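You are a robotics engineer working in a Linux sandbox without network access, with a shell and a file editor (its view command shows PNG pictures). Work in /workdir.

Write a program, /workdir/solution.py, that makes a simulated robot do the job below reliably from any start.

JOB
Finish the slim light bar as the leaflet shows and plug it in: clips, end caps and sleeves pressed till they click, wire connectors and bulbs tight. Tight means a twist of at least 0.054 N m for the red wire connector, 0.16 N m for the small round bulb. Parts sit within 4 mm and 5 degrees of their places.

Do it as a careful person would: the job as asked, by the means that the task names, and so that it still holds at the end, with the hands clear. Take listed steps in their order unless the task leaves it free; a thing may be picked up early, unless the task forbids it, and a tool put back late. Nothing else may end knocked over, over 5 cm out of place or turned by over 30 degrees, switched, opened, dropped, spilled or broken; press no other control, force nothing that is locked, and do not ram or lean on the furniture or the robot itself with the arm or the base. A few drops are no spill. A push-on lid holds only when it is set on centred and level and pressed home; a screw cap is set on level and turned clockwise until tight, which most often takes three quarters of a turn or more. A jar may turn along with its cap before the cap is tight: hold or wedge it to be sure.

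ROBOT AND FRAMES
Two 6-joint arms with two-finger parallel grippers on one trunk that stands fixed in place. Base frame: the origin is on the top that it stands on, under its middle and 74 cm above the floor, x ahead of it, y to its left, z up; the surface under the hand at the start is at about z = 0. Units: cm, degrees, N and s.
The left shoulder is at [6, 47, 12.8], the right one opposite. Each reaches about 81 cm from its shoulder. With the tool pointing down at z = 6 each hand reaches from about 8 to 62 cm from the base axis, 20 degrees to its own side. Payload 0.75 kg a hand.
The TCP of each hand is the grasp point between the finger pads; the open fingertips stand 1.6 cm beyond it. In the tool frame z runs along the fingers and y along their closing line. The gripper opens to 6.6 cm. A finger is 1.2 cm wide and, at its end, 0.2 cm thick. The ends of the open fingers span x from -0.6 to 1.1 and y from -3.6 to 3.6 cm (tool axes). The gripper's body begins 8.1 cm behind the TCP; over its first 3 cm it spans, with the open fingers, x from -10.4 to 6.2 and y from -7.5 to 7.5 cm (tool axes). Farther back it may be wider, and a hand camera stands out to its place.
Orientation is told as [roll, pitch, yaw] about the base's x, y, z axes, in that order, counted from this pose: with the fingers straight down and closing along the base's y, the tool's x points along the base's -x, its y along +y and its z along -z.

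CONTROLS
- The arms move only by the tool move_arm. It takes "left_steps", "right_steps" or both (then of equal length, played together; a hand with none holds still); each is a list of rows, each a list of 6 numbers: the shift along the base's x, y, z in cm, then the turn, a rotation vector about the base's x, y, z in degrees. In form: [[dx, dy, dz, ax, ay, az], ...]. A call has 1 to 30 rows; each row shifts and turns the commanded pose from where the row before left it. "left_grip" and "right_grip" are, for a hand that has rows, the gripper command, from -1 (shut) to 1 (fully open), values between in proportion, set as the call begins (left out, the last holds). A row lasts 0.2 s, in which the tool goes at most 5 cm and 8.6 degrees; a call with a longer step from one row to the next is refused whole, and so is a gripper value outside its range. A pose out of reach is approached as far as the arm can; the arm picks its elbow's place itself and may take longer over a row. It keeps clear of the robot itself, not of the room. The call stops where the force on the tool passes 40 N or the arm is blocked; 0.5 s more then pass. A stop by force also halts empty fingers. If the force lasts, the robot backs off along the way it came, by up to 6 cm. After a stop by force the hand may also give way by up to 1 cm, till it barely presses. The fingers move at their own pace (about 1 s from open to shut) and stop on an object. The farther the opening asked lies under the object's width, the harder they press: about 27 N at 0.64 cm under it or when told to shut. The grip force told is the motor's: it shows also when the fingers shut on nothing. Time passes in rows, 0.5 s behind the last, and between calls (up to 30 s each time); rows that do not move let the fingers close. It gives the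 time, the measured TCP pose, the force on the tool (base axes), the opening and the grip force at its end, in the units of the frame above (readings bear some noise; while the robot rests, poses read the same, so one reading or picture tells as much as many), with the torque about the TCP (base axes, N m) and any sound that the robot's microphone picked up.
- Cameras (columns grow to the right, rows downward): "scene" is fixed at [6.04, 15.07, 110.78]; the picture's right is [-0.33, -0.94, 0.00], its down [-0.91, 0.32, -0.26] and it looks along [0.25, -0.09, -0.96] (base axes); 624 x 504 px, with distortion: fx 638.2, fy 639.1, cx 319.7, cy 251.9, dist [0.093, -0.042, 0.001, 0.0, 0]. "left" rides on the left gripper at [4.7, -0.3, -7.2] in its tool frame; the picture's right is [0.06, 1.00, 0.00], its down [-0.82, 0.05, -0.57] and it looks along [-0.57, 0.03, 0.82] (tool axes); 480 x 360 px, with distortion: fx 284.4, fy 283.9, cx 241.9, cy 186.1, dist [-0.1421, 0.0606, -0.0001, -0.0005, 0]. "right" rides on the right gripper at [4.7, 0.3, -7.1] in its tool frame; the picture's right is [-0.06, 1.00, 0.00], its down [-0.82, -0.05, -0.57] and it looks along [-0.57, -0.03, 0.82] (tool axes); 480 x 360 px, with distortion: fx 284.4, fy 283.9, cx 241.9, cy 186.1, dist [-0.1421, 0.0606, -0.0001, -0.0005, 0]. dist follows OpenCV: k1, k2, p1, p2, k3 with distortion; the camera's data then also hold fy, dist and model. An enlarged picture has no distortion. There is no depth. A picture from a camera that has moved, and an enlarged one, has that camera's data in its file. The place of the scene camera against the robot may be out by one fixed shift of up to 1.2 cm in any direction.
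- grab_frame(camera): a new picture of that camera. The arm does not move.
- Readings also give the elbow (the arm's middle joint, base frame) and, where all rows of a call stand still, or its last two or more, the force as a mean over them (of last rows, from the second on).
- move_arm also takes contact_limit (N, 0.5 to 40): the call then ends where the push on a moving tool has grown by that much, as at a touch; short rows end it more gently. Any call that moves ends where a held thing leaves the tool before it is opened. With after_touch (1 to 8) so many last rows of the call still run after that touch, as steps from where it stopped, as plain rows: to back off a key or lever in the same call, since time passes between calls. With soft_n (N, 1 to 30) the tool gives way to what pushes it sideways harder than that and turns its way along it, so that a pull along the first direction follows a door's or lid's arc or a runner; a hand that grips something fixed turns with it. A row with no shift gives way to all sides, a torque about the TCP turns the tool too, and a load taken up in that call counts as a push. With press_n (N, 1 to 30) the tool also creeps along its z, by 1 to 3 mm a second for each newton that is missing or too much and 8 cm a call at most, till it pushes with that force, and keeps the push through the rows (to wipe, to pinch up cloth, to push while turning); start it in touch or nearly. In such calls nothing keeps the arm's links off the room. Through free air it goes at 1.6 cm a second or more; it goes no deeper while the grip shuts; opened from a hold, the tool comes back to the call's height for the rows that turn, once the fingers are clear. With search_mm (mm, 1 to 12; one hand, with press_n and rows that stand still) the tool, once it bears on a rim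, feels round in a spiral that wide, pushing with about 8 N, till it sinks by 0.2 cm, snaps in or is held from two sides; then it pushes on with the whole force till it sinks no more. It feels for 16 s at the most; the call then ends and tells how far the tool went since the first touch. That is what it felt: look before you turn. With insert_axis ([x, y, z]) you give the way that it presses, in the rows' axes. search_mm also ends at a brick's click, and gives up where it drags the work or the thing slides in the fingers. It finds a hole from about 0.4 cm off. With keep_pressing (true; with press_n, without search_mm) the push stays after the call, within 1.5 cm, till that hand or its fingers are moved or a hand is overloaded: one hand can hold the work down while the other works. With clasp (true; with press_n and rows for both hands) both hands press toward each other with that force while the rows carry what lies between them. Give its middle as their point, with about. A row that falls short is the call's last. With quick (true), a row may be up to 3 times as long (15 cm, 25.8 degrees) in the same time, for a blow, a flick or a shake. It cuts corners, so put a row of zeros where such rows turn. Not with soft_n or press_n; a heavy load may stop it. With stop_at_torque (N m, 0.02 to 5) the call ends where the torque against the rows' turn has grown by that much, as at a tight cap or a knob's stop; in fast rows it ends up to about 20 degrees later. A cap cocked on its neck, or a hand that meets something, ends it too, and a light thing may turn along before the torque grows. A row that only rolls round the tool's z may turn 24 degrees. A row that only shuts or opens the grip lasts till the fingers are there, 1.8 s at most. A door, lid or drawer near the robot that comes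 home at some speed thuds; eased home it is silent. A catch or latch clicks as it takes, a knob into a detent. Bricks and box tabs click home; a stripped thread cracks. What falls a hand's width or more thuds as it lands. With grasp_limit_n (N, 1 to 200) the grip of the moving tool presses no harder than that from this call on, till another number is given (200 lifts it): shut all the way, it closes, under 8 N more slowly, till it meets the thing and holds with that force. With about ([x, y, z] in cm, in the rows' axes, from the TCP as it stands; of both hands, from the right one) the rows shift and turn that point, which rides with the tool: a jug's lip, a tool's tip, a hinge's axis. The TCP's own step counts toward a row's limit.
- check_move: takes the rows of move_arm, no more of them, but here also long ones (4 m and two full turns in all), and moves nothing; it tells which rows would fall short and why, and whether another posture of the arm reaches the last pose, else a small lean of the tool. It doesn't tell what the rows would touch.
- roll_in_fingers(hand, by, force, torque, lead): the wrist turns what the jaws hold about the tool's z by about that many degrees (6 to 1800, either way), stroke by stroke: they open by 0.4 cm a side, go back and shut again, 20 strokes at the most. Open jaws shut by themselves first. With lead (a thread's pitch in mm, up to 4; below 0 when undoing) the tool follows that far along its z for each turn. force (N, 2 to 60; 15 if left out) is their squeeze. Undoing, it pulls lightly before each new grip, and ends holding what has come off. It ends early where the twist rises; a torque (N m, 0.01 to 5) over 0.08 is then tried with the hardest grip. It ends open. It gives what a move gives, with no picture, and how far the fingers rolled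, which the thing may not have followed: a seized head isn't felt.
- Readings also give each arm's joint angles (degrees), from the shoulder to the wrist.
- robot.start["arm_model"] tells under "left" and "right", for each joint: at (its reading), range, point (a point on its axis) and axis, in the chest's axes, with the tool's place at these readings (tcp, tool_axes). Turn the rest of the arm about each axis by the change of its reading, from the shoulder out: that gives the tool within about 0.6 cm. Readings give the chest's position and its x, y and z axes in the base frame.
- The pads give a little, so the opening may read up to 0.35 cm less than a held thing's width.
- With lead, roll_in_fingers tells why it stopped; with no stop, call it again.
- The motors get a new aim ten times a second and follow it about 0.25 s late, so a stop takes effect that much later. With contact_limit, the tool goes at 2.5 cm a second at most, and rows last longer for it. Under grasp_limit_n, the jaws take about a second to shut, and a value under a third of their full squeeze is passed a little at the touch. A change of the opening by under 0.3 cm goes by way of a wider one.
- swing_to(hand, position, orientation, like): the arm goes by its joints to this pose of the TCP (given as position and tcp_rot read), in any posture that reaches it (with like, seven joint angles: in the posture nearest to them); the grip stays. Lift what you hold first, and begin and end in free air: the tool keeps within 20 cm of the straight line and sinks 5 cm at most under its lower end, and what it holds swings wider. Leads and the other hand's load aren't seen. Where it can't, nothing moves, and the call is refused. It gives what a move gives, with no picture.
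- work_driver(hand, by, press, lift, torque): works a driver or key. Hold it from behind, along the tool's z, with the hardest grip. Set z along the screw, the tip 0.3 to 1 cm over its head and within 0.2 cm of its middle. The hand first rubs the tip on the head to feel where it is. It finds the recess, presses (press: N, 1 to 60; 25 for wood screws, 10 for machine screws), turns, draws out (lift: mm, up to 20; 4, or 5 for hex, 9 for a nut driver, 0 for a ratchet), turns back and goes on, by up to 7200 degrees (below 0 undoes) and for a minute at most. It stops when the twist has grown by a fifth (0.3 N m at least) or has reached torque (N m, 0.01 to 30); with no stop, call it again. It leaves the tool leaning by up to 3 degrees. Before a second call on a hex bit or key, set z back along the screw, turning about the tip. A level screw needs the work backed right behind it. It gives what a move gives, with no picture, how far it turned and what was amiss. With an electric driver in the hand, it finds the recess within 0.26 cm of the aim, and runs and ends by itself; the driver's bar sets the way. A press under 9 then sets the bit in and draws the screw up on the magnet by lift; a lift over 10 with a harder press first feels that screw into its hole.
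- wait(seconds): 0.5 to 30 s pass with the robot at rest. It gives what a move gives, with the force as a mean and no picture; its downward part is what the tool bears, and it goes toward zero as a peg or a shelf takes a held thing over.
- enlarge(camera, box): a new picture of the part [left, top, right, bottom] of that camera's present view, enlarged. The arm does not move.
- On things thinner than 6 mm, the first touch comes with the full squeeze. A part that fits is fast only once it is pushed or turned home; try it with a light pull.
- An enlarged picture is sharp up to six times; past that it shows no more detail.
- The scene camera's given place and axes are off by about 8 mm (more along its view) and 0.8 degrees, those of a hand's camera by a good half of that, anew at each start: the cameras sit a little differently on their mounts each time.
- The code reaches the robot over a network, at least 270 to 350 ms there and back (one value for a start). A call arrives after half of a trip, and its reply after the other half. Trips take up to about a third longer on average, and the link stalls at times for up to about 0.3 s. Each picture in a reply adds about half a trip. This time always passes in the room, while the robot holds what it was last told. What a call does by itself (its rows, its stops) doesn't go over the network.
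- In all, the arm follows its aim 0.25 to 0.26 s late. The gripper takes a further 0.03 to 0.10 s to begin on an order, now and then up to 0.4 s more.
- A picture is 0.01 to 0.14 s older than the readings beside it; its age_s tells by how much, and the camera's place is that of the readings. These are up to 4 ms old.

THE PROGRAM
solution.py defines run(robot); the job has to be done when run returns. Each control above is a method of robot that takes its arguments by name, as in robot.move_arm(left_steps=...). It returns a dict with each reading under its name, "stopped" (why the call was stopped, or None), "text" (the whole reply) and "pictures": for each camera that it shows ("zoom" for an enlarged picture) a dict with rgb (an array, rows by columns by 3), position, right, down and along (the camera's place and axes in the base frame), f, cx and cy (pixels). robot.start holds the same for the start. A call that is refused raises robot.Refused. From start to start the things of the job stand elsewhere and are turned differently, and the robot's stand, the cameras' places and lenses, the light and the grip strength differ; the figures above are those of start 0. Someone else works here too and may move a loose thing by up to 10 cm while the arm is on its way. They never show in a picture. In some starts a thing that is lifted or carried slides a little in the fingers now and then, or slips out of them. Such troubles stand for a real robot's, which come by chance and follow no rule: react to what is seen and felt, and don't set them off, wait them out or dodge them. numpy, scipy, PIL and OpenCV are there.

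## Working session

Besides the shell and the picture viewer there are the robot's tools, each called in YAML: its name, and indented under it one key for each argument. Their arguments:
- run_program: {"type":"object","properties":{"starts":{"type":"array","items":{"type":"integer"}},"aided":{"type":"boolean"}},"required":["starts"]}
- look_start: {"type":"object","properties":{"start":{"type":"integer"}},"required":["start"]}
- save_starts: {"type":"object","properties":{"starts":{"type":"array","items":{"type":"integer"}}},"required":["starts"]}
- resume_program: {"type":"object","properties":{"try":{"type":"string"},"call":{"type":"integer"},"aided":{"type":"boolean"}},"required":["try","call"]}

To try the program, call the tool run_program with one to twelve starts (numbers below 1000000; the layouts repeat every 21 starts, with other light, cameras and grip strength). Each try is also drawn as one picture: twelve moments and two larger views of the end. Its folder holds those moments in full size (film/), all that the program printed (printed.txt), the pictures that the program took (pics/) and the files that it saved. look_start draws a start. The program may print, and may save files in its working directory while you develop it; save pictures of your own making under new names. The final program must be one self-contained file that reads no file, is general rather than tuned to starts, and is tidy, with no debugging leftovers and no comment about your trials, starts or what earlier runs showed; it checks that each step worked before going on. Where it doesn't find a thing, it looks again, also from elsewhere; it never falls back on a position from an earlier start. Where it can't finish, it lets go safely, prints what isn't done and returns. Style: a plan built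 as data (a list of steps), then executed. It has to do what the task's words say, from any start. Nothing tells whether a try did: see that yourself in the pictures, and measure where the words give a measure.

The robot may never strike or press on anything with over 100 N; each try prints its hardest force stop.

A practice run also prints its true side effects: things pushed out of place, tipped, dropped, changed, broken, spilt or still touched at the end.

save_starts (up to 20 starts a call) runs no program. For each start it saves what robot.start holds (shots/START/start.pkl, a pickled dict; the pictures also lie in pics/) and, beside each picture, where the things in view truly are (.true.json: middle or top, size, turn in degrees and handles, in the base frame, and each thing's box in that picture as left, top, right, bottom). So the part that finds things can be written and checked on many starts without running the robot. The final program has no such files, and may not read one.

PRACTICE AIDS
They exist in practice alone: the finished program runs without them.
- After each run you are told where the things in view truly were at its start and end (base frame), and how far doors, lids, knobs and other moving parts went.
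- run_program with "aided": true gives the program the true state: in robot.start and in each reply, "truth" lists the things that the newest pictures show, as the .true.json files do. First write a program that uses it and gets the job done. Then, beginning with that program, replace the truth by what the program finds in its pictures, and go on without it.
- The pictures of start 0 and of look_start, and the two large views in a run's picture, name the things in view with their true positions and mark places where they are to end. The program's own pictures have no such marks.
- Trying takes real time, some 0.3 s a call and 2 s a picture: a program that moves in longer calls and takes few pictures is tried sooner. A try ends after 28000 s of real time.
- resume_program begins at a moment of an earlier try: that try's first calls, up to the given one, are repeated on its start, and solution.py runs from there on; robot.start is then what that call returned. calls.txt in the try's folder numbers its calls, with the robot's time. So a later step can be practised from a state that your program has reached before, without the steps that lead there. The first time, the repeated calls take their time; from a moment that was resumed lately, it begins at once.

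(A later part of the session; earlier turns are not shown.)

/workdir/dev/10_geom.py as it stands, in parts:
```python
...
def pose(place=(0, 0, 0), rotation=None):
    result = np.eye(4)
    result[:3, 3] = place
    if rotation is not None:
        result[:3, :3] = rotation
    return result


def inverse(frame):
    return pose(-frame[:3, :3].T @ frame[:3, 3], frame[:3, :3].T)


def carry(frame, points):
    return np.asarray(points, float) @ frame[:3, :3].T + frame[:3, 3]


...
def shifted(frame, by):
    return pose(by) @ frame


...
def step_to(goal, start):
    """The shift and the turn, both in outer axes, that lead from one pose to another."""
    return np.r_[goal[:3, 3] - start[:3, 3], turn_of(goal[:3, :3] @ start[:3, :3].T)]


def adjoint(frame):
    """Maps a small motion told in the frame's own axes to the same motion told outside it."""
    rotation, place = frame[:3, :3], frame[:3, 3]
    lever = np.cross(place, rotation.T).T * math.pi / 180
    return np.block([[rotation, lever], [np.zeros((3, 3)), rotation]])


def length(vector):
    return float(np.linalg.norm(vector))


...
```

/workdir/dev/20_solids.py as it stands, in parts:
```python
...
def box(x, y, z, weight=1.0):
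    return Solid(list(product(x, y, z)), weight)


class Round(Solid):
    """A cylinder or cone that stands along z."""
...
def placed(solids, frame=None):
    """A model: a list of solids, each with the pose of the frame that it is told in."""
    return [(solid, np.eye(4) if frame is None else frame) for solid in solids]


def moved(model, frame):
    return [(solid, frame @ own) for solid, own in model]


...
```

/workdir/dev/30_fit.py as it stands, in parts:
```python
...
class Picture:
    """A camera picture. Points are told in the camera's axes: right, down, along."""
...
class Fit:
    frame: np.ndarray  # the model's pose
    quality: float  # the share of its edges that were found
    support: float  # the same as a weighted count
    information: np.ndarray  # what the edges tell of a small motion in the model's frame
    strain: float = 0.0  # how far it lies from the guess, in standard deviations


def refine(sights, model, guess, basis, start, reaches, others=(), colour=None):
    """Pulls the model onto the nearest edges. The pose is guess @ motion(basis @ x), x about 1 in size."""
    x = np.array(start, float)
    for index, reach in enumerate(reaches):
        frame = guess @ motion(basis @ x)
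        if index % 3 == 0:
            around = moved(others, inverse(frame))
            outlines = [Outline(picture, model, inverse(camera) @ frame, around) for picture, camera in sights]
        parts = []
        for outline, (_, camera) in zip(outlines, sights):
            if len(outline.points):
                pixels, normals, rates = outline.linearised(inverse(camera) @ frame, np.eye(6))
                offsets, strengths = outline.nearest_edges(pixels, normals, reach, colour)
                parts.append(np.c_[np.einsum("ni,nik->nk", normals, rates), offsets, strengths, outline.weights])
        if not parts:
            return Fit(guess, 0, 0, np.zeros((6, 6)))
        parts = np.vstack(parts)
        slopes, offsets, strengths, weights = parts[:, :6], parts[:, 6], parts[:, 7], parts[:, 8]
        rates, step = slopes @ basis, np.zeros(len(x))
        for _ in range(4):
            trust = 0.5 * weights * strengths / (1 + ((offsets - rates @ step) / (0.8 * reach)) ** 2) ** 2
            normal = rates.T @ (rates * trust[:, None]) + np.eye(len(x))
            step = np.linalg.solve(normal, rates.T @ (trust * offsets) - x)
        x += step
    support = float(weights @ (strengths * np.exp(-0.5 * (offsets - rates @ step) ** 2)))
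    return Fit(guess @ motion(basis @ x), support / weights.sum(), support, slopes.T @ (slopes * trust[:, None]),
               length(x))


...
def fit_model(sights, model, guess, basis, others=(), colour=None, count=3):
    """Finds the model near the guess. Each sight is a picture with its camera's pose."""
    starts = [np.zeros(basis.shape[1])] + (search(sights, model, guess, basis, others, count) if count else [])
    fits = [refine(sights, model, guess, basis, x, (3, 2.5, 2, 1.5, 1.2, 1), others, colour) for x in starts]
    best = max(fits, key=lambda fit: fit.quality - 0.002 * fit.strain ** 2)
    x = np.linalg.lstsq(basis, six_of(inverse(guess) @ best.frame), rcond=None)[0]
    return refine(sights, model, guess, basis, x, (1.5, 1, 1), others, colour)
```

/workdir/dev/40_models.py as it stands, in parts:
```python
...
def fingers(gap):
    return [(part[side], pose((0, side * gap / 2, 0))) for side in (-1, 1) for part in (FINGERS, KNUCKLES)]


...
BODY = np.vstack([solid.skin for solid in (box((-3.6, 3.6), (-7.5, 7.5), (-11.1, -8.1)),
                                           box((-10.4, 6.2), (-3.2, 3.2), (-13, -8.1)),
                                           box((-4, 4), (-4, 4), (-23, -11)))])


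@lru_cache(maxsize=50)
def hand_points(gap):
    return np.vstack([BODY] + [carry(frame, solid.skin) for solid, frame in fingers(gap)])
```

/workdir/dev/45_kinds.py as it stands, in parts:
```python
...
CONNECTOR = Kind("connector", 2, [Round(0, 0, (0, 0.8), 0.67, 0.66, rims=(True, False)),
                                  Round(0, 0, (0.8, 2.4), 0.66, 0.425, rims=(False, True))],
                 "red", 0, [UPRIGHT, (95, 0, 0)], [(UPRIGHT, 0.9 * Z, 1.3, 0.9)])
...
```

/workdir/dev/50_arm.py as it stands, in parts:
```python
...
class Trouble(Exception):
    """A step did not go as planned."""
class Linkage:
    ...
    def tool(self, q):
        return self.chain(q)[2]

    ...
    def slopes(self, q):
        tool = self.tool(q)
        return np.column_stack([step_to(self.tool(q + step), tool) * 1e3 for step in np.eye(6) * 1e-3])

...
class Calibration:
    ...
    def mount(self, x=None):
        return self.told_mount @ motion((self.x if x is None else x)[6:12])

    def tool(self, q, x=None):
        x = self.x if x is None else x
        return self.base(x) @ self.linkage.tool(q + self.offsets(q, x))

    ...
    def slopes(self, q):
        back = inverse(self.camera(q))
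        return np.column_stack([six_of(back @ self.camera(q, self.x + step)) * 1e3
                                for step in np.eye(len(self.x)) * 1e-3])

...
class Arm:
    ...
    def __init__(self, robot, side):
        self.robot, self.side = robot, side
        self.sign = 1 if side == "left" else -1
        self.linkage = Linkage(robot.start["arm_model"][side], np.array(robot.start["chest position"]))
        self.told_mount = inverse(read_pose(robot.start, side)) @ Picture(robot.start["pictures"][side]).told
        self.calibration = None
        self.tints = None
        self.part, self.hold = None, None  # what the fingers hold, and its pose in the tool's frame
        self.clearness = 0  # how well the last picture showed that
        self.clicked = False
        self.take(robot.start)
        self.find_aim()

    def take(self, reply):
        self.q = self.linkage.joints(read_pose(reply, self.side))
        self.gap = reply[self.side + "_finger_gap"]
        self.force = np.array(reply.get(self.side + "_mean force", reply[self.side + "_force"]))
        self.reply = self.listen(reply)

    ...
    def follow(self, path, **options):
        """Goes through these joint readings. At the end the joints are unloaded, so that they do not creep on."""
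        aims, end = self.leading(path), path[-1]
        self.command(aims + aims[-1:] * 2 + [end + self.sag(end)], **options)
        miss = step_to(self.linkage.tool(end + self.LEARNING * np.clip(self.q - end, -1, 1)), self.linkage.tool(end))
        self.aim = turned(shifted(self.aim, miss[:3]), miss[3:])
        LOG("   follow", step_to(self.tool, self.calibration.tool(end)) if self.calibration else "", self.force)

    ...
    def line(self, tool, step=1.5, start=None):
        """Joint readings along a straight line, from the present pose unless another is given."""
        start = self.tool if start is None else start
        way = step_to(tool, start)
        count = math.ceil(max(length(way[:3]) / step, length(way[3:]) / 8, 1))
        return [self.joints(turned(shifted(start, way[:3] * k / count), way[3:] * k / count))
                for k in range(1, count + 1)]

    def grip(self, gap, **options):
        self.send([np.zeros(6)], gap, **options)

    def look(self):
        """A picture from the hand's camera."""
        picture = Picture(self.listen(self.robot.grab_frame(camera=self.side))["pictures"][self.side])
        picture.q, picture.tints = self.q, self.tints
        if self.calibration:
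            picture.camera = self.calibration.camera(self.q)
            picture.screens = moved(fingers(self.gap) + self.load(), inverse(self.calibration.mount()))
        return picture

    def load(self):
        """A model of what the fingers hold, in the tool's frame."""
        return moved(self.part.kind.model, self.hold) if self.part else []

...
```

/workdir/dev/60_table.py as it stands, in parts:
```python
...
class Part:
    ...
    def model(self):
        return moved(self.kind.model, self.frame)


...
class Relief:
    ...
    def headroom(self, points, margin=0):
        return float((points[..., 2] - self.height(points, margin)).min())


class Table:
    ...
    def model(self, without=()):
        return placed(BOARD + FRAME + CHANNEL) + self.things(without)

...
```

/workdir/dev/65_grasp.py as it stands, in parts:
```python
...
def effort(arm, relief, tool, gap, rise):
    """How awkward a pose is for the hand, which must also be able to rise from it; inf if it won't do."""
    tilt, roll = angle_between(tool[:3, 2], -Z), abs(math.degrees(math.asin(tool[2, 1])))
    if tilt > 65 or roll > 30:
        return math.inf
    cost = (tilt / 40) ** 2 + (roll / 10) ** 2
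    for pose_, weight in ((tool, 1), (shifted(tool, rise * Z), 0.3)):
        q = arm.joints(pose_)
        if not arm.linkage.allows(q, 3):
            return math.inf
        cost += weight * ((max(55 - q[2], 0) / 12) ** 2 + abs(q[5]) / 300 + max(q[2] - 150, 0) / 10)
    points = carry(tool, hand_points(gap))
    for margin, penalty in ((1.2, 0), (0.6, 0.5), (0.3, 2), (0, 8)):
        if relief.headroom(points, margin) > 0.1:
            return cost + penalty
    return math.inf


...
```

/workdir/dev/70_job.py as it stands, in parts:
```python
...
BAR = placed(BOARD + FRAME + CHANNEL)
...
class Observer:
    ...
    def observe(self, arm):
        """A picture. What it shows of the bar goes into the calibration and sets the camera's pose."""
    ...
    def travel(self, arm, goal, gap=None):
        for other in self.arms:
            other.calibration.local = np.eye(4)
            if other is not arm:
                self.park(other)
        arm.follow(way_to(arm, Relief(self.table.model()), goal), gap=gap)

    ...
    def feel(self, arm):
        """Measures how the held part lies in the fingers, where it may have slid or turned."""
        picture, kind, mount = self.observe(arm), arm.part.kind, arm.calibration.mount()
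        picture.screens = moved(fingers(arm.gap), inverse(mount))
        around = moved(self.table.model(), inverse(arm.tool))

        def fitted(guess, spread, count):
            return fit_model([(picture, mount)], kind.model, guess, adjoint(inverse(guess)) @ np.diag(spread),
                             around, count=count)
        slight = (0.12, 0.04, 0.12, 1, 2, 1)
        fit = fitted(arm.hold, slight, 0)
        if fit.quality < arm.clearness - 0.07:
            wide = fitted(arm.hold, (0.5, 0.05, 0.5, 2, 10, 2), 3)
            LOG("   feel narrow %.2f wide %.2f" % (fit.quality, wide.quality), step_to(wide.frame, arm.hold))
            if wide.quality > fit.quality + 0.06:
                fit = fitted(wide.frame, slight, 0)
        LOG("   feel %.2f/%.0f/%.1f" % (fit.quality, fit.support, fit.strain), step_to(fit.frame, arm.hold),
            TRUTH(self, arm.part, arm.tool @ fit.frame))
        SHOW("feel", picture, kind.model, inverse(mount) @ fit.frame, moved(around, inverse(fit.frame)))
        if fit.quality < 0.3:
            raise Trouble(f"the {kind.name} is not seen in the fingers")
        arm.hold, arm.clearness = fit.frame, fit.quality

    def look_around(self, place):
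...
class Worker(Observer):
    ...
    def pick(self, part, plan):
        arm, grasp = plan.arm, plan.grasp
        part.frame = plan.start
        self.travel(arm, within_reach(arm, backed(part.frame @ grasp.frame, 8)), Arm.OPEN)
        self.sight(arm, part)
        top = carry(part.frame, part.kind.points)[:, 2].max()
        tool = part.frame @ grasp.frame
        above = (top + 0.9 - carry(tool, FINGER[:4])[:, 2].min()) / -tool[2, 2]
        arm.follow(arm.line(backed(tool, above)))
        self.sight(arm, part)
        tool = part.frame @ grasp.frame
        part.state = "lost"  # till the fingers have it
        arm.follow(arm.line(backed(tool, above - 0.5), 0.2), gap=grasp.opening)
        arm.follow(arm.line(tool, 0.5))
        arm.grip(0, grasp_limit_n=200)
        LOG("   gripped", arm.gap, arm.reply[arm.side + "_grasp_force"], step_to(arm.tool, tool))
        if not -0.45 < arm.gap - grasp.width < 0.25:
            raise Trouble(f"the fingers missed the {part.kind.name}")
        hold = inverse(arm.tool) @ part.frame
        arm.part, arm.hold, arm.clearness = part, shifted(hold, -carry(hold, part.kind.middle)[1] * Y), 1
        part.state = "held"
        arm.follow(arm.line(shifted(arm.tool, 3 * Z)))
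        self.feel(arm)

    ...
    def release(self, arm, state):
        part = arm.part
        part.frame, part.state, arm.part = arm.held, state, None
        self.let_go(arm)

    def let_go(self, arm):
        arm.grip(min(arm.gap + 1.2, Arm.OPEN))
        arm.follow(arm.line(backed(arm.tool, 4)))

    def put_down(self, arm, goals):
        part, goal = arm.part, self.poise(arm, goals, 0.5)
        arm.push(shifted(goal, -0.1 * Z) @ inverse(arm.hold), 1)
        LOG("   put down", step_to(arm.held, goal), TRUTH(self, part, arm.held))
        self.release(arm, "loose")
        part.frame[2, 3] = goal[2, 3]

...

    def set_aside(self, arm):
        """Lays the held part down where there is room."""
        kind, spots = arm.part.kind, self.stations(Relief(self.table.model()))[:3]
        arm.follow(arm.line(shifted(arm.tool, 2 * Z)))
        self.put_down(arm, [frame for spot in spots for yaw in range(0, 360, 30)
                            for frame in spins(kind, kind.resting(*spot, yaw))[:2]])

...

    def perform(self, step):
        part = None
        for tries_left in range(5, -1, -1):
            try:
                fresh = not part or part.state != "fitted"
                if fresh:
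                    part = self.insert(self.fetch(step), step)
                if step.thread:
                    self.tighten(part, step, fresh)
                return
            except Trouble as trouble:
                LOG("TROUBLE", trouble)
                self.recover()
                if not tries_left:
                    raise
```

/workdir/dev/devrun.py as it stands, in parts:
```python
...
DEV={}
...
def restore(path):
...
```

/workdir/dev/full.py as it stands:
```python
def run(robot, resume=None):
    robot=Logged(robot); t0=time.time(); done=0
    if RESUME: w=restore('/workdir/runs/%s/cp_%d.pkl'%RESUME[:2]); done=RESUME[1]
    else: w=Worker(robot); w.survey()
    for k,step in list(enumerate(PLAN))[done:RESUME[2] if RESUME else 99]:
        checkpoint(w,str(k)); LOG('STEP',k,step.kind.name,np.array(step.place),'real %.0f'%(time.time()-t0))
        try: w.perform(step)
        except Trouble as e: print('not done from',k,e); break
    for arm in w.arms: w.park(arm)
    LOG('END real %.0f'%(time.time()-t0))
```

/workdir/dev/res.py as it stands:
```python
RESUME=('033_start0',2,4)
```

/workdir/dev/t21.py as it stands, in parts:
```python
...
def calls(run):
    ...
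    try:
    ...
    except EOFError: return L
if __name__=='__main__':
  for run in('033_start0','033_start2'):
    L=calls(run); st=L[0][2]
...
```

```bash
cd /workdir/dev; ls ../runs/035_start0/pics | head -8; ls ../runs/033_start0/pics | sed -n 1,8p; grep -l enlarge e*.py p*.py; ls ../runs/*/pics/*zoom*.png | wc -l; python3 - <<'E'
import cv2,numpy as np,glob
fs=sorted(glob.glob('/workdir/runs/035_start0/pics/*right.png'))
print(fs[:12])
ims=[]
for f in fs[1:6]:
    im=cv2.imread(f); im=(255*(im/255)**0.6).astype(np.uint8)
    r=(im[...,2].astype(int)-im[...,1]>45); ys,xs=np.nonzero(r); cy,cx=int(np.median(ys)),int(np.median(xs))
    ims.append(cv2.resize(im[cy-65:cy+65,cx-35:cx+35],None,fx=5,fy=5,interpolation=cv2.INTER_CUBIC))
cv2.imwrite('/workdir/pics/a.png',np.hstack([i for i in ims if i.shape==ims[0].shape]))
E
```

```text
126_left.json
126_left.png
128_left.json
128_left.png
133_left.json
133_left.png
136_left.json
136_left.png
000_left.json
000_left.png
000_right.json
000_right.png
000_scene.json
000_scene.png
004_right.json
004_right.png
106
['/workdir/runs/035_start0/pics/184_right.png', '/workdir/runs/035_start0/pics/186_right.png', '/workdir/runs/035_start0/pics/192_right.png', '/workdir/runs/035_start0/pics/195_right.png', '/workdir/runs/035_start0/pics/197_right.png', '/workdir/runs/035_start0/pics/200_right.png', '/workdir/runs/035_start0/pics/202_right.png', '/workdir/runs/035_start0/pics/204_right.png', '/workdir/runs/035_start0/pics/206_right.png', '/workdir/runs/035_start0/pics/211_right.png', '/workdir/runs/035_start0/pics/214_right.png', '/workdir/runs/035_start0/pics/216_right.png']
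```

View /workdir/pics/a.png

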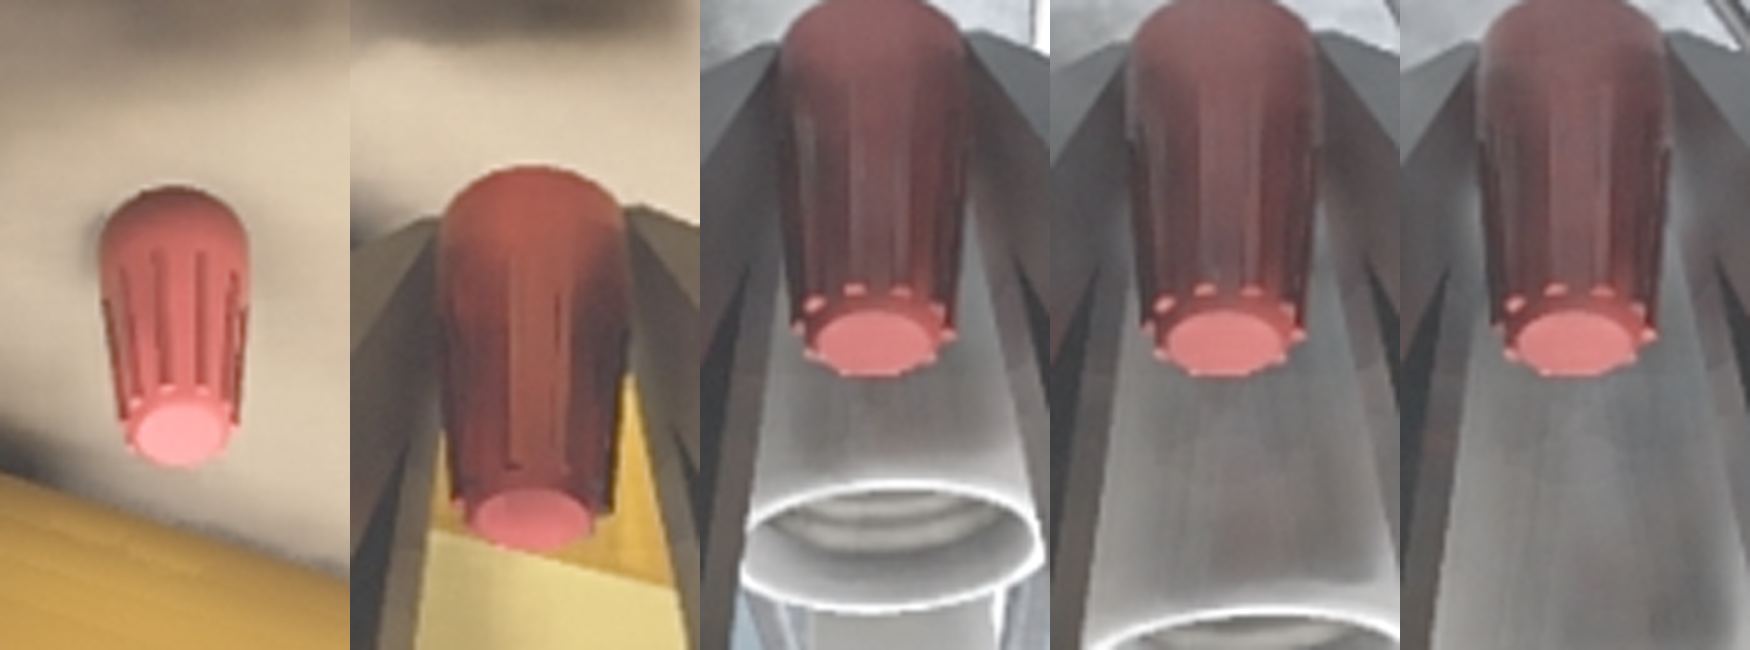

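```bash
cd /workdir/dev; cat dv.py; cat > hd.py <<'E'
# dataset of in-hand pictures with true poses:  python3 hd.py run cp first last
exec(open('t21.py').read().split("if __name__")[0])
import json,glob
from PIL import Image
def load_pic(f):
    d=json.load(open(f.replace('.png','.json'))); d['rgb']=np.array(Image.open(f).convert('RGB')); return d
def dataset(run,cp,first,last,offset=0):
    L=calls(run); fs=sorted(glob.glob(f'../runs/{run}/pics/*.png'),key=lambda f:int(os.path.basename(f).split('_')[0]))
    fs=[f for f in fs if not os.path.basename(f).startswith('000')]
    grabs=[i for i,l in enumerate(L) if l[0]=='grab_frame']; assert len(grabs)==len(fs),(len(grabs),len(fs))
    w=restore(cp); out=[]; reply=None
    for i,(n,kw,r) in enumerate(L):
        if 'left_position' in r: reply=r
        if n=='grab_frame' and first<=i+offset<=last:
            arm=[a for a in w.arms if a.side==kw['camera']][0]; arm.take(reply); data=load_pic(fs[grabs.index(i)])
            class R: 
                def grab_frame(s,camera): return dict(pictures={camera:data})
            arm.robot=R(); arm.calibration.local=np.eye(4); pic=w.observe(arm)
            out.append(dict(i=i+offset,data=data,gap=arm.gap,tool=arm.tool,mount=arm.calibration.mount(),tints=arm.tints,truth=r['truth'],origin=DEV['origin'],model=w.table.model()))
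    return out
if __name__=='__main__':
    LOG=lambda *a:None
    D=dataset('033_start0','../runs/033_start0/cp_2.pkl',100,120)+dataset('033_start0','../runs/033_start0/cp_3.pkl',200,257)+dataset('033_start2','../runs/033_start2/cp_2.pkl',92,112)+dataset('033_start2','../runs/033_start2/cp_3.pkl',137,175)+dataset('035_start0','../runs/033_start0/cp_2.pkl',100,170,97)
    for d in D: d.pop('model')
    pickle.dump(D,open('hd_conn.pkl','wb')); print(len(D))
E
python3 hd.py
```

```text
import os,glob,pickle,time,json,sys
os.environ['OMP_NUM_THREADS']='1';os.environ['OPENBLAS_NUM_THREADS']='1'
for _f in sorted(glob.glob('/workdir/dev/[0-9][0-9]_*.py')): exec(compile(open(_f).read(),_f,'exec'))
exec(compile(open("/workdir/dev/devrun.py").read(),"devrun.py","exec"))
from PIL import Image
np.set_printoptions(precision=2, suppress=True, linewidth=200)
def rpy(a): return Rotation.from_euler('xyz',a,degrees=True).as_matrix()@DOWN
def overlay(pic,items,scale=2,gamma=0.8):
    im=(255*(pic.rgb/255)**gamma).astype(np.uint8); im=cv2.resize(im,None,fx=scale,fy=scale,interpolation=cv2.INTER_CUBIC)
    for model,T,col in items:
        o=Outline(pic,model,T,spacing=3)
        for u,v in pic.project(carry(T,o.points)): cv2.circle(im,(int(((u+.5)*scale-.5)*16),int(((v+.5)*scale-.5)*16)),14,col,-1,cv2.LINE_AA,4)
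    return im
def sheet(ims,cols,out='/workdir/pics/a.png',labels=None):
    h=max(i.shape[0] for i in ims);w=max(i.shape[1] for i in ims); rows=(len(ims)+cols-1)//cols
    W=np.zeros((h*rows,w*cols,3),np.uint8)
    for k,i in enumerate(ims):
        i=np.ascontiguousarray(i.astype(np.uint8))
        if labels: cv2.putText(i,str(labels[k]),(4,16),0,0.5,(255,255,0),1,cv2.LINE_AA)
        W[k//cols*h:k//cols*h+i.shape[0],k%cols*w:k%cols*w+i.shape[1]]=i
    Image.fromarray(W).save(out)
79
```

```bash
cd /workdir/dev; cat > t25.py <<'E'
exec(open('dv.py').read())
D=pickle.load(open('hd_conn.pkl','rb')); S=[]
for d in D:
    if not 1.1<d['gap']<1.4: continue
    tt=[t for t in d['truth'] if 'connector' in t['name'] and 'centre' in t]
    if not tt: continue
    t=min(tt,key=lambda t:length(t['centre']-d['origin']-d['tool'][:3,3]))
    c=t['centre']-d['origin']
    if t['tilt']>2 or length(c-d['tool'][:3,3])>2: continue
    pic=Picture(d['data']); pic.tints=d['tints']; pic.screens=moved(fingers(d['gap']),inverse(d['mount']))
    S.append((pic,d,inverse(d['tool'])@pose(c-1.2*Z)))
print(len(S))
def test(name,solids):
    model=placed(solids); E=[];Q=[]
    for pic,d,hold in S[::2]:
        around=moved(BAR,inverse(d['tool'])); g=hold
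        for k in range(3):
            fit=fit_model([(pic,d['mount'])],model,g,adjoint(inverse(g))@np.diag((0.2,0.05,0.2,1,4,1)),around,count=0); g=fit.frame
        E.append(np.r_[carry(g,1.2*Z)-carry(hold,1.2*Z),step_to(g,hold)[3:5]]); Q.append(fit.quality)
    E=np.array(E); print(name,'mean',E.mean(0),'sd',E.std(0),'q %.2f'%np.mean(Q))
base=Round(0, 0, (0, 0.8), 0.67, 0.66, rims=(True, False))
test('old',CONNECTOR.solids)
for r1,r2,zt,rt in ((0.68,0.48,2.2,0.335),(0.68,0.46,2.25,0.335),(0.68,0.48,2.2,0.35),(0.68,0.48,2.2,0.32),(0.66,0.45,2.2,0.335)):
    test(str((r1,r2,zt,rt)),[base,Round(0,0,(0.8,zt),r1,r2,rims=(False,False)),Round(0,0,(zt,2.4),0.42,rt,rims=(False,True))])
    test('   w',[base,Round(0,0,(0.8,zt),r1,r2,weight=0.4,rims=(False,False)),Round(0,0,(zt,2.4),0.42,rt,rims=(False,True))])
E
python3 t25.py
```

```text
55
old mean [ 0.05 -0.   -0.04  0.   -0.74] sd [0.05 0.03 0.08 0.41 2.36] q 0.71
(0.68, 0.48, 2.2, 0.335) mean [0.   0.   0.02 0.05 0.27] sd [0.08 0.03 0.08 0.62 1.13] q 0.80
   w mean [ 0.01  0.   -0.    0.03  0.15] sd [0.07 0.03 0.07 0.63 1.03] q 0.79
(0.68, 0.46, 2.25, 0.335) mean [ 0.02  0.   -0.01  0.01  0.13] sd [0.08 0.03 0.08 0.55 1.05] q 0.80
   w mean [ 0.01  0.   -0.   -0.    0.13] sd [0.07 0.03 0.07 0.57 1.01] q 0.80
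(0.68, 0.48, 2.2, 0.35) mean [-0.02  0.    0.07  0.01  0.89] sd [0.08 0.03 0.09 0.55 0.99] q 0.80
   w mean [-0.01  0.    0.04 -0.    0.75] sd [0.06 0.03 0.06 0.54 0.88] q 0.78
(0.68, 0.48, 2.2, 0.32) mean [ 0.03  0.   -0.04  0.04 -0.29] sd [0.07 0.03 0.06 0.54 1.27] q 0.79
   w mean [ 0.04  0.   -0.06  0.03 -0.42] sd [0.06 0.03 0.04 0.56 1.13] q 0.78
(0.66, 0.45, 2.2, 0.335) mean [ 0.05  0.   -0.07 -0.07 -0.22] sd [0.06 0.03 0.06 0.48 0.93] q 0.77
   w mean [ 0.03  0.   -0.04 -0.04 -0.08] sd [0.06 0.03 0.06 0.54 0.92] q 0.77
```

```bash
cd /workdir/dev; python3 - <<'E'
def sub(f,a,b):
    s=open(f).read(); assert s.count(a)==1,(f,a,s.count(a)); open(f,'w').write(s.replace(a,b))
sub('45_kinds.py','''                                  Round(0, 0, (0.8, 2.4), 0.66, 0.425, rims=(False, True))],''','''                                  Round(0, 0, (0.8, 2.22), 0.68, 0.465, weight=0.4, rims=(False, False)),
                                  Round(0, 0, (2.22, 2.4), 0.42, 0.338, rims=(False, True))],''')
sub('40_models.py','''                                           box((-10.4, 6.2), (-3.2, 3.2), (-13, -8.1)),
                                           box((-4, 4), (-4, 4), (-23, -11)))])
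''','''                                           box((-10.4, 6.2), (-3.2, 3.2), (-13, -8.1)),
                                           box((3.2, 6.2), (-2.2, 2.2), (-8.1, -6.9)),
                                           box((-4, 4), (-4, 4), (-23, -11)))])
SIGHT = np.linspace((4.7, 0, -7.2), (1.8, 0, -0.5), 10)  # the way from the camera toward the fingertips
''')
sub('65_grasp.py','''    points = carry(tool, hand_points(gap))
''','''    points = carry(tool, hand_points(gap))
    cost += 6 * (relief.headroom(carry(tool, SIGHT), 0.3) < 0)
''')
sub('70_job.py','if wide.quality > fit.quality + 0.06:','if wide.quality > fit.quality + 0.1:')
E
head -c 1500 t19.py; echo; for f in t15 t16 t17 t18; do echo "== $f"; head -c 700 $f.py; done
```

```text
exec(open('dv.py').read())
class R: pass
def world(s):
    st=pickle.load(open(f'../shots/{s}/start.pkl','rb')); r=R(); r.start=st; w=Worker(r); T={}
    things=[]
    for f in sorted(glob.glob(f'../shots/{s}/pics/*.true.json')):
        for t in json.load(open(f))['things']:
            if 'centre' in t and not any(t['centre']==u['centre'] for u in things): things.append(t)
    o=[np.array(t['centre'][:2]+[0])+d for n,d in(('board',(-0.5,2,0)),('plug',(12.2,31.4,0))) for t in things if n in t['name']]
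    o=o[0] if o else np.array([35.8,8.5,0])
    for a in w.arms: a.calibration=Calibration(a.linkage,a.told_mount,pose(-o))
    w.table=Table(pose(-o),[a.linkage.shoulder for a in w.arms]); w.table.leaflet=placed(LEAFLET_ROOM,pose((19,0,0)))
    for t in things:
        for k in KINDS:
            if t['name'].endswith(k.name):
                c=np.array(t['centre'])-o; rest=0 if t['tilt']<45 or k is PLUG else 1
                yaw=t['yaw']+{'cover':90,'clip':90,'end cap':90,'plug':0}.get(k.name,0)
                if k is PLUG: yaw=-90
                w.table.parts.append(Part(k,k.resting(c[0],c[1],float(w.table.floors.height(c)),yaw,rest),1))
    return w,o
if __name__=='__main__':
  for s in map(int,sys.argv[1:]):
    w,o=world(s); out=[]; t0=time.time()
    for step in PLAN:
        routes={p:w.route(p,step) for p in w.table.of(step.kind,'loose')}
        if not routes: out.append(step.kind.name[:3]+':none'); continue
        p=min(routes,key=lambda p:routes[p].cost); out.ap
== t15
exec(open('dv.py').read())
pics=U(open('/workdir/runs/030_start0/pics.pkl','rb')).load()
ims=[]
for p in pics:
    c=p.project(carry(inverse(p.camera),np.array([[0,OUTLET,4.5]])))[0]
    im=(255*(p.rgb/255)**0.9).astype(np.uint8)
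    im=cv2.getRectSubPix(im,(200,200),tuple(map(float,c))); ims.append(cv2.resize(im,None,fx=2,fy=2,interpolation=cv2.INTER_CUBIC))
    print(p.camera[:3,3],c)
sheet(ims,4,labels=range(len(ims)))
== t16
exec(open('ba.py').read())
pics=U(open('/workdir/runs/030_start0/pics.pkl','rb')).load()
# camera poses from the bar without its outlet
REST=placed(BOARD+FRAME[:1]+FRAME[6:])
# triangulate dark blobs
obs=[]
for p in pics:
    g=p.smooth.mean(2); c=p.project(carry(inverse(p.camera),np.array([[0,OUTLET,5.1]])))[0]
    white=(g>170).astype(np.uint8); n,l,st,ce=cv2.connectedComponentsWithStats(white)
    k=min([i for i in range(1,n) if st[i,4]>500],key=lambda i:length(ce[i]-c))
    hull=np.zeros_like(white); cv2.fillConvexPoly(hull,cv2.convexHull(np.argwhere(l==k)[:,::-1].astype(np.int32)),1)
    dark=(cv2.erode(hull,np.ones((5,5)))>0)&(g<150); n,l2,st,ce=cv2.connectedComponentsWithStats(dark.as== t17
exec(open('ds.py').read())
def outlet(x,y,t=5.08):
    return placed([box(span(x,2.63),span(y,2.63),(PLINTH_TOP,t)),rectangle(span(x,1.785),span(y,1.785),t+.002,2),Mark([(x-1.08,y,t+.002)],.23,2),
        *(rectangle(span(x,.385),span(y+d,.11),t+.002,2) for d in(-.635,.635))])
ims=[];lab=[]
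for s in LAY:
    P,T=dataset(s); c=np.array([0,-31.6,5.08])
    S=[p for p in P if p.shows(carry(inverse(p.cam),c),15) and sampled(p.clear(),p.project(carry(inverse(p.cam),c))[None,None])[0,0]>.5]
    S=sorted(S,key=lambda p:length(p.cam[:3,3]-c))[:4]
    f=fit_model([(p,p.cam) for p in S],outlet(0,0),pose((0.2,-31.6,0)),np.diag([.5,.5,.05,.01,.01,1.5]))
    print(s,len(S),'%.2f'%f.quality,six_of(f.frame== t18
exec(open('ba.py').read()); exec(open('ds.py').read().split('\n',1)[1])
pics=U(open('/workdir/runs/030_start0/pics.pkl','rb')).load()
def G(p): globals().update({'_'+k:v for k,v in p.items()})
def build(p):
    G(p)
    return placed([box((_bx0,_bx1),(_by0,35.9),(0,BOARD_TOP)),*BOARD[1:],box((_px0,_px1),(_py0,26.18),(BOARD_TOP,_pt)),*FRAME[6:],*CHANNEL,
        box(span(_x,_b),span(_y,_b),(_pt,_t)),rectangle(span(_x,_f),span(_y,_f),_t+.002,2),Mark([(_x+_gx,_y,_t+.002)],_gr,2),
        *(rectangle(span(_x,_sl),span(_y+y,_sw),_t+.002,2) for y in(-_sy,_sy))])
par=dict(x=0.38,y=-31.76,b=2.63,t=5.08,f=1.785,gx=-1.08,gr=.23,sl=.385,sw=.11,sy=.635,bx0=-14.49,bx1=15.4,by0=-39.88,px0=-3.38,px1=3.38,p
```

```bash
cd /workdir/dev; cat ds.py; grep -l "table.find\|\.find(" t*.py; (python3 t19.py 0 1 2 3 4 5 6 7 8 9 > a.log 2>&1 &) ; python3 t19.py 10 11 12 13 14 15 16 17 18 19 > b.log 2>&1; sleep 20; cat a.log b.log
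```

```text
exec(open('dv.py').read())
LAY=(0,1,5,6,9,11,15,16,19)
def dataset(s):
    D=pickle.load(open(f'ds{s}.pkl','rb')); P=[]
    for d in D['pics']:
        p=Picture(d['data']); p.screens=moved(fingers(d['gap']),inverse(d['mount'])); p.cam=d['cam']; p.tag=d['tag']; p.side=d['side']; p.mount=d['mount']; P.append(p)
        if isinstance(p.tag,dict): p.kind=p.tag['name'].split()[-1]; p.c=np.array(p.tag['centre'])-D['origin']
        else: p.kind=None
    T=[dict(t,kind=t['name'].split()[-1],c=np.array(t['centre'])-D['origin']) for t in D['truth'] if 'centre' in t]
    return P,T
def crop(p,c,half,items=(),size=240,gamma=0.7):
    x=carry(inverse(p.cam),c); u,v=p.project(x); h=half*p.focus[0]/x[2]; k=size/2/h
    A=np.array([[k,0,size/2-k*u],[0,k,size/2-k*v]])
    im=cv2.warpAffine((255*(p.rgb/255)**gamma).astype(np.uint8),A,(size,size),flags=cv2.INTER_CUBIC)
    for model,T,col in items:
        o=Outline(p,model,inverse(p.cam)@T,spacing=max(6/k,0.5))
        for a,b in p.project(carry(inverse(p.cam)@T,o.points))@A[:,:2].T+A[:,2]: cv2.circle(im,(int(a*16),int(b*16)),10,col,-1,cv2.LINE_AA,4)
    return im
t12.py
0 [35.8 -1.5] cli:L5u(2) cli:L0+R0(6) con:L0(0) con:R15u(4) end:L0(1) end:none cov:R0(1) sle:R0+L0(5) sle:R10d(2) sle:R0(0) sle:R0(0) bul:L0+R0(4) bul:L25d(4) bul:L0(0) bul:L0(0) plu:R35u(9) 31s
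1 [30.8 -6.5] cli:L10d(3) cli:L0+R0(5) con:L15u(3) con:R10u(13) end:L0(1) end:R35u(11) cov:R0(2) sle:R20u(5) sle:R0(0) sle:R0(0) sle:R0(1) bul:R0(0) bul:R25d(4) bul:L0(1) bul:L0(0) plu:R120u+R35u(39) 34s
2 [35.8 -6.5] cli:L15u(5) cli:L0+R0(5) con:L0(0) con:L0+R0(5) end:L0(1) end:R0(1) cov:R0(1) sle:R25u(5) sle:R0(1) sle:R0(0) sle:R0(1) bul:R10d(2) bul:L35d(6) bul:L10d(1) bul:L0(0) plu:R30u(9) 33s
3 [35.8  8.5] cli:L0(1) cli:L0+R0(5) con:L0(0) con:L5u(2) end:L0(0) end:none cov:L0(1) sle:L10u(2) sle:L25d(7) sle:R10d(2) sle:R0(0) bul:L25d(5) bul:L0(0) bul:L0(0) bul:L0(0) plu:R35u(9) 28s
4 [35.8 -1.5] cli:L5d(2) cli:L0+R0(5) con:L0(0) con:none end:L0(0) end:R0(1) cov:R0(1) sle:R0+L0(5) sle:R10d(2) sle:R0(0) sle:R0(0) bul:L0+R0(4) bul:L25d(4) bul:L0(0) bul:L30u(6) plu:R35u(9) 33s
5 [35.8 -1.5] cli:L5d(2) cli:L0+R0(6) con:L0(0) con:none end:L0(0) end:R0(1) cov:R0(1) sle:R0+L0(5) sle:R10d(3) sle:R0(0) sle:R0(1) bul:R20d(3) bul:L25d(4) bul:L0(0) bul:L40u(9) plu:R35u(9) 33s
6 [35.8 -1.5] cli:L5d(2) cli:L0+R0(5) con:L0(0) con:L5u+R0(6) end:L65d(18) end:none cov:R0(1) sle:R0+L0(5) sle:R10d(2) sle:R5u(2) sle:none bul:R20d(3) bul:L25d(4) bul:L0(0) bul:L0(0) plu:R35u(9) 29s
7 [35.8  8.5] cli:L0(2) cli:L20u+R0(12) con:L0(0) con:L10u(2) end:L0(1) end:R0(3) cov:L0(1) sle:R0+L0(5) sle:L10u(5) sle:R10d(2) sle:R0(0) bul:L25d(5) bul:L0(0) bul:L0(0) bul:L0(1) plu:R35u(9) 24s
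8 [35.8 -1.5] cli:L5d(2) cli:L0+R0(6) con:L0(0) con:L0+R0(5) end:L0(1) end:R0(2) cov:R0(1) sle:R0+L0(5) sle:R10d(3) sle:R0(0) sle:R5d(1) bul:R20d(3) bul:L25d(4) bul:L0(0) bul:L0(0) plu:R35u(9) 19s
9 [35.8 -1.5] cli:L5d(2) cli:L5u+R0(6) con:L0(0) con:L0+R0(4) end:R90+L35u(18) end:L90+R35u(30) cov:R0(1) sle:R0+L0(5) sle:R10d(2) sle:R0(0) sle:R0(1) bul:R20d(3) bul:L25d(4) bul:L0(0) bul:L0(0) plu:R35u(9) 34s
10 [35.8  3.5] cli:L0(1) cli:none con:L0(0) con:L20d(4) end:L0(1) end:R0(0) cov:L0(1) sle:R0+L0(5) sle:R25d(4) sle:R0(0) sle:R15d(3) bul:R30d(5) bul:L10d(2) bul:L0(0) bul:L0(0) plu:R35u(9) 30s
11 [35.8  8.5] cli:L0(1) cli:L0+R0(6) con:L0(1) con:L5u(3) end:L0(0) end:R0(1) cov:L0(1) sle:L5u(4) sle:L25d(7) sle:R10d(2) sle:R0(0) bul:L25d(5) bul:L0(0) bul:L0(0) bul:L0(0) plu:R35u(9) 31s
12 [35.8  8.5] cli:L0(1) cli:L0+R0(6) con:L0(0) con:L10u(2) end:L0(0) end:R0(1) cov:L0(1) sle:L10u(4) sle:L25d(7) sle:R10d(2) sle:R0(0) bul:L25d(5) bul:L0(0) bul:L0(0) bul:L5d(1) plu:R35u(9) 30s
13 [35.8 -1.5] cli:L5d(2) cli:L0+R0(5) con:L0(1) con:L0+R0(7) end:L5u(2) end:R0(1) cov:R0(2) sle:R0+L0(5) sle:R10u(3) sle:R0(0) sle:R0(0) bul:L0+R0(4) bul:L25d(4) bul:L0(0) bul:L0(0) plu:R35u(9) 36s
14 [35.8  3.5] cli:L0(1) cli:none con:L0(0) con:L20d(7) end:L0(1) end:R10u(2) cov:L0(1) sle:R0+L0(5) sle:R25d(4) sle:R0(0) sle:R0(0) bul:L40d(7) bul:L10d(2) bul:L0(0) bul:L0(0) plu:R35u(9) 33s
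15 [35.8  3.5] cli:L0(1) cli:L0+R0(5) con:L0(0) con:L20d(5) end:L0(0) end:none cov:L0(2) sle:L15u(4) sle:R25d(5) sle:R0(0) sle:R0(2) bul:L40d(7) bul:L10d(2) bul:L0(0) bul:L10u(2) plu:R35u(9) 35s
16 [35.8 -1.5] cli:L5d(2) cli:L75d+R35u(27) con:L0(0) con:L0+R0(4) end:L0(0) end:R0(1) cov:R0(1) sle:R0+L0(5) sle:R10d(2) sle:R0(1) sle:R0(2) bul:R20d(3) bul:L25d(4) bul:L0(0) bul:L30u(6) plu:R35u(9) 37s
17 [35.8 -6.5] cli:L15u(5) cli:L0+R0(5) con:L0(0) con:L0+R0(13) end:L0(1) end:R0(1) cov:R0(1) sle:R25u(6) sle:R0(1) sle:R0(0) sle:R0(1) bul:R10d(2) bul:L35d(6) bul:L10d(1) bul:L10d(2) plu:R30u(9) 22s
18 [35.8 -1.5] cli:L5d(2) cli:L0+R0(6) con:L0(0) con:L10d+R0(8) end:L0(0) end:R5d(2) cov:R0(1) sle:R0+L0(5) sle:R10d(2) sle:R0(0) sle:R0(1) bul:R20d(3) bul:L25d(4) bul:L0(0) bul:L0(0) plu:R35u(9) 23s
19 [35.8 -1.5] cli:L5d(2) cli:L75d+R35u(26) con:L0(0) con:L10u+R0(6) end:L0(0) end:R0(1) cov:R0(1) sle:R0+L0(5) sle:R10d(2) sle:R0(0) sle:R0(1) bul:R20d(3) bul:L25d(4) bul:L0(0) bul:L5d(1) plu:R35u(9) 28s
```

```bash
cd /workdir/dev; python3 - <<'E'
def sub(f,a,b):
    s=open(f).read(); assert s.count(a)==1,(f,a,s.count(a)); open(f,'w').write(s.replace(a,b))
s=open('70_job.py').read()
a=s.index('    def set_aside'); b=s.index('    def perform')
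s=s[:a]+'''    def put_back(self, arm):
        """Lays the held part down where it was taken, also if it cannot be made out in the fingers."""
        try:
            self.put_down(arm, [arm.part.frame])
        except Trouble:
            if arm.gap > 0.5:
                self.travel(arm, shifted(arm.taken, 3 * Z))
                arm.follow(arm.line(shifted(arm.taken, 0.4 * Z), 0.5))
                self.release(arm, "lost")

    def recover(self):
        """Frees the hands after a mishap."""
        for arm in self.arms:
            with suppress(Trouble):
                if arm.part:
                    arm.grip(0)
                    if arm.gap > 0.5:
                        self.put_back(arm)
            with suppress(Trouble):
                if arm.part:
                    self.release(arm, "lost")
                elif arm.tool[2, 3] < 16:
                    self.let_go(arm)

'''+s[b:]
open('70_job.py','w').write(s)
sub('70_job.py','''        part.state = "held"
''','''        part.state, arm.taken = "held", arm.tool
''')
sub('50_arm.py','''        self.clearness = 0  # how well the last picture showed that
''','''        self.clearness = 0  # how well the last picture showed that
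        self.taken = None  # the tool's pose when it was gripped
''')
sub('70_job.py','''        if fit.quality < 0.3:
            raise Trouble(f"the {kind.name} is not seen in the fingers")
        arm.hold, arm.clearness = fit.frame, fit.quality
''','''        if fit.extent > 15:  # else it is hidden, and taken to lie as before
            if fit.quality < 0.3:
                raise Trouble(f"the {kind.name} is not seen in the fingers")
            arm.hold, arm.clearness = fit.frame, fit.quality
''')
sub('30_fit.py','''    quality: float  # the share of its edges that were found
    support: float  # the same as a weighted count
''','''    extent: float  # a weighted count of the edge points that should show
    support: float  # the same of those that were found
''')
sub('30_fit.py','''    strain: float = 0.0  # how far it lies from the guess, in standard deviations
''','''    strain: float = 0.0  # how far it lies from the guess, in standard deviations

    @property
    def quality(self):
        return self.support / max(self.extent, 1e-9)
''')
sub('30_fit.py','''support / weights.sum(), support, slopes.T @ (slopes * trust[:, None]),
               length(x))''','''weights.sum(), support, slopes.T @ (slopes * trust[:, None]), length(x))''')
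sub('full.py',"except Trouble as e: print('not done from',k,e); break","except Trouble as e:\n            print('not done',k,e); fails+=1\n            if fails>1: break")
sub('full.py',"done=0","done=0; fails=0")
E
echo "RESUME=None" > res.py; ./mk.sh [0-9]*.py devrun.py res.py full.py; cat t12.py
```

```text
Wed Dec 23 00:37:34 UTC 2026
exec(open('ds.py').read())
NAME={'cap':'end cap'}
def world(s):
    P,T=dataset(s); o=pickle.load(open(f'ds{s}.pkl','rb'))['origin']
    for p in P: p.camera=p.cam
    S=[p for p in P if p.tag=='survey']
    for side in('left','right'):
        t=surface_tints([p for p in S if p.side==side])
        for p in P:
            if p.side==side: p.tints=t
    return P,S,T,Table(pose(-o),[(6,47,12.8),(6,-47,12.8)])
if __name__=='__main__':
  for s in map(int,sys.argv[1:]):
    P,S,T,W=world(s); t0=time.time(); W.find_leaflet(S); W.find_clutter(S); out=[f'{s}: leaf {time.time()-t0:.1f}s']
    for k in KINDS:
        t0=time.time(); W.find(k,S); tt=[t for t in T if NAME.get(t['kind'],t['kind'])==k.name]; o=[]
        for p in W.last:
            t=min(tt,key=lambda t:length(t['c']-p.middle)); d=length(t['c']-carry(p.frame,(0,0,t['size'][2]/2))); tl=angle_between(p.frame[:3,2],Z)
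            o.append('%.2f'%p.trust+('' if d<0.25 and abs(tl-t['tilt'])<5 else '(d%.1f T%.0f/%d)'%(d,tl,t['tilt']) if d<2 else '(X %.0f,%.0f)'%tuple(p.middle[:2])))
        out.append(f'{k.name[-4:]} '+' '.join(o)+' [%.0fs]'%(time.time()-t0))
    print(' | '.join(out),flush=True); out=[]
    for p in P:
        if p.kind and p.kind!='cover':
            k=[k for k in KINDS if k.name==NAME.get(p.kind,p.kind)][0]; me=min([q for q in W.parts if q.kind is k],key=lambda q:length(q.middle-p.c))
            FT=[F for ss,t,F in pickle.load(open(f'fit_{p.kind}.pkl','rb'))[0] if ss==s and t['centre']==p.tag['centre']][0]
            if k is PLUG: FT=FT@pose((0,0,-1.6))
            for pics in ([p],[p]+S):
                r=W.identify(k,pics,W.model([me])[1:],(*me.middle[:2],0)); d=r.middle-carry(FT,k.middle); a=angle_between(r.frame[:3,2],FT[:3,2])
                rival=max([q.trust for q in W.last_all if angle_between(q.frame[:3,2],r.frame[:3,2])>40]+[0])/max(r.trust,0.01)
                if length(d)>0.12 or a>3 or rival>0.85 or r.trust<0.5: out.append('%s%d T%d tr%.2f d%s a%.0f riv%.2f'%(k.name[-4:],len(pics),p.tag['tilt'],r.trust,d,a,rival))
    print('     ','; '.join(out),flush=True)
```

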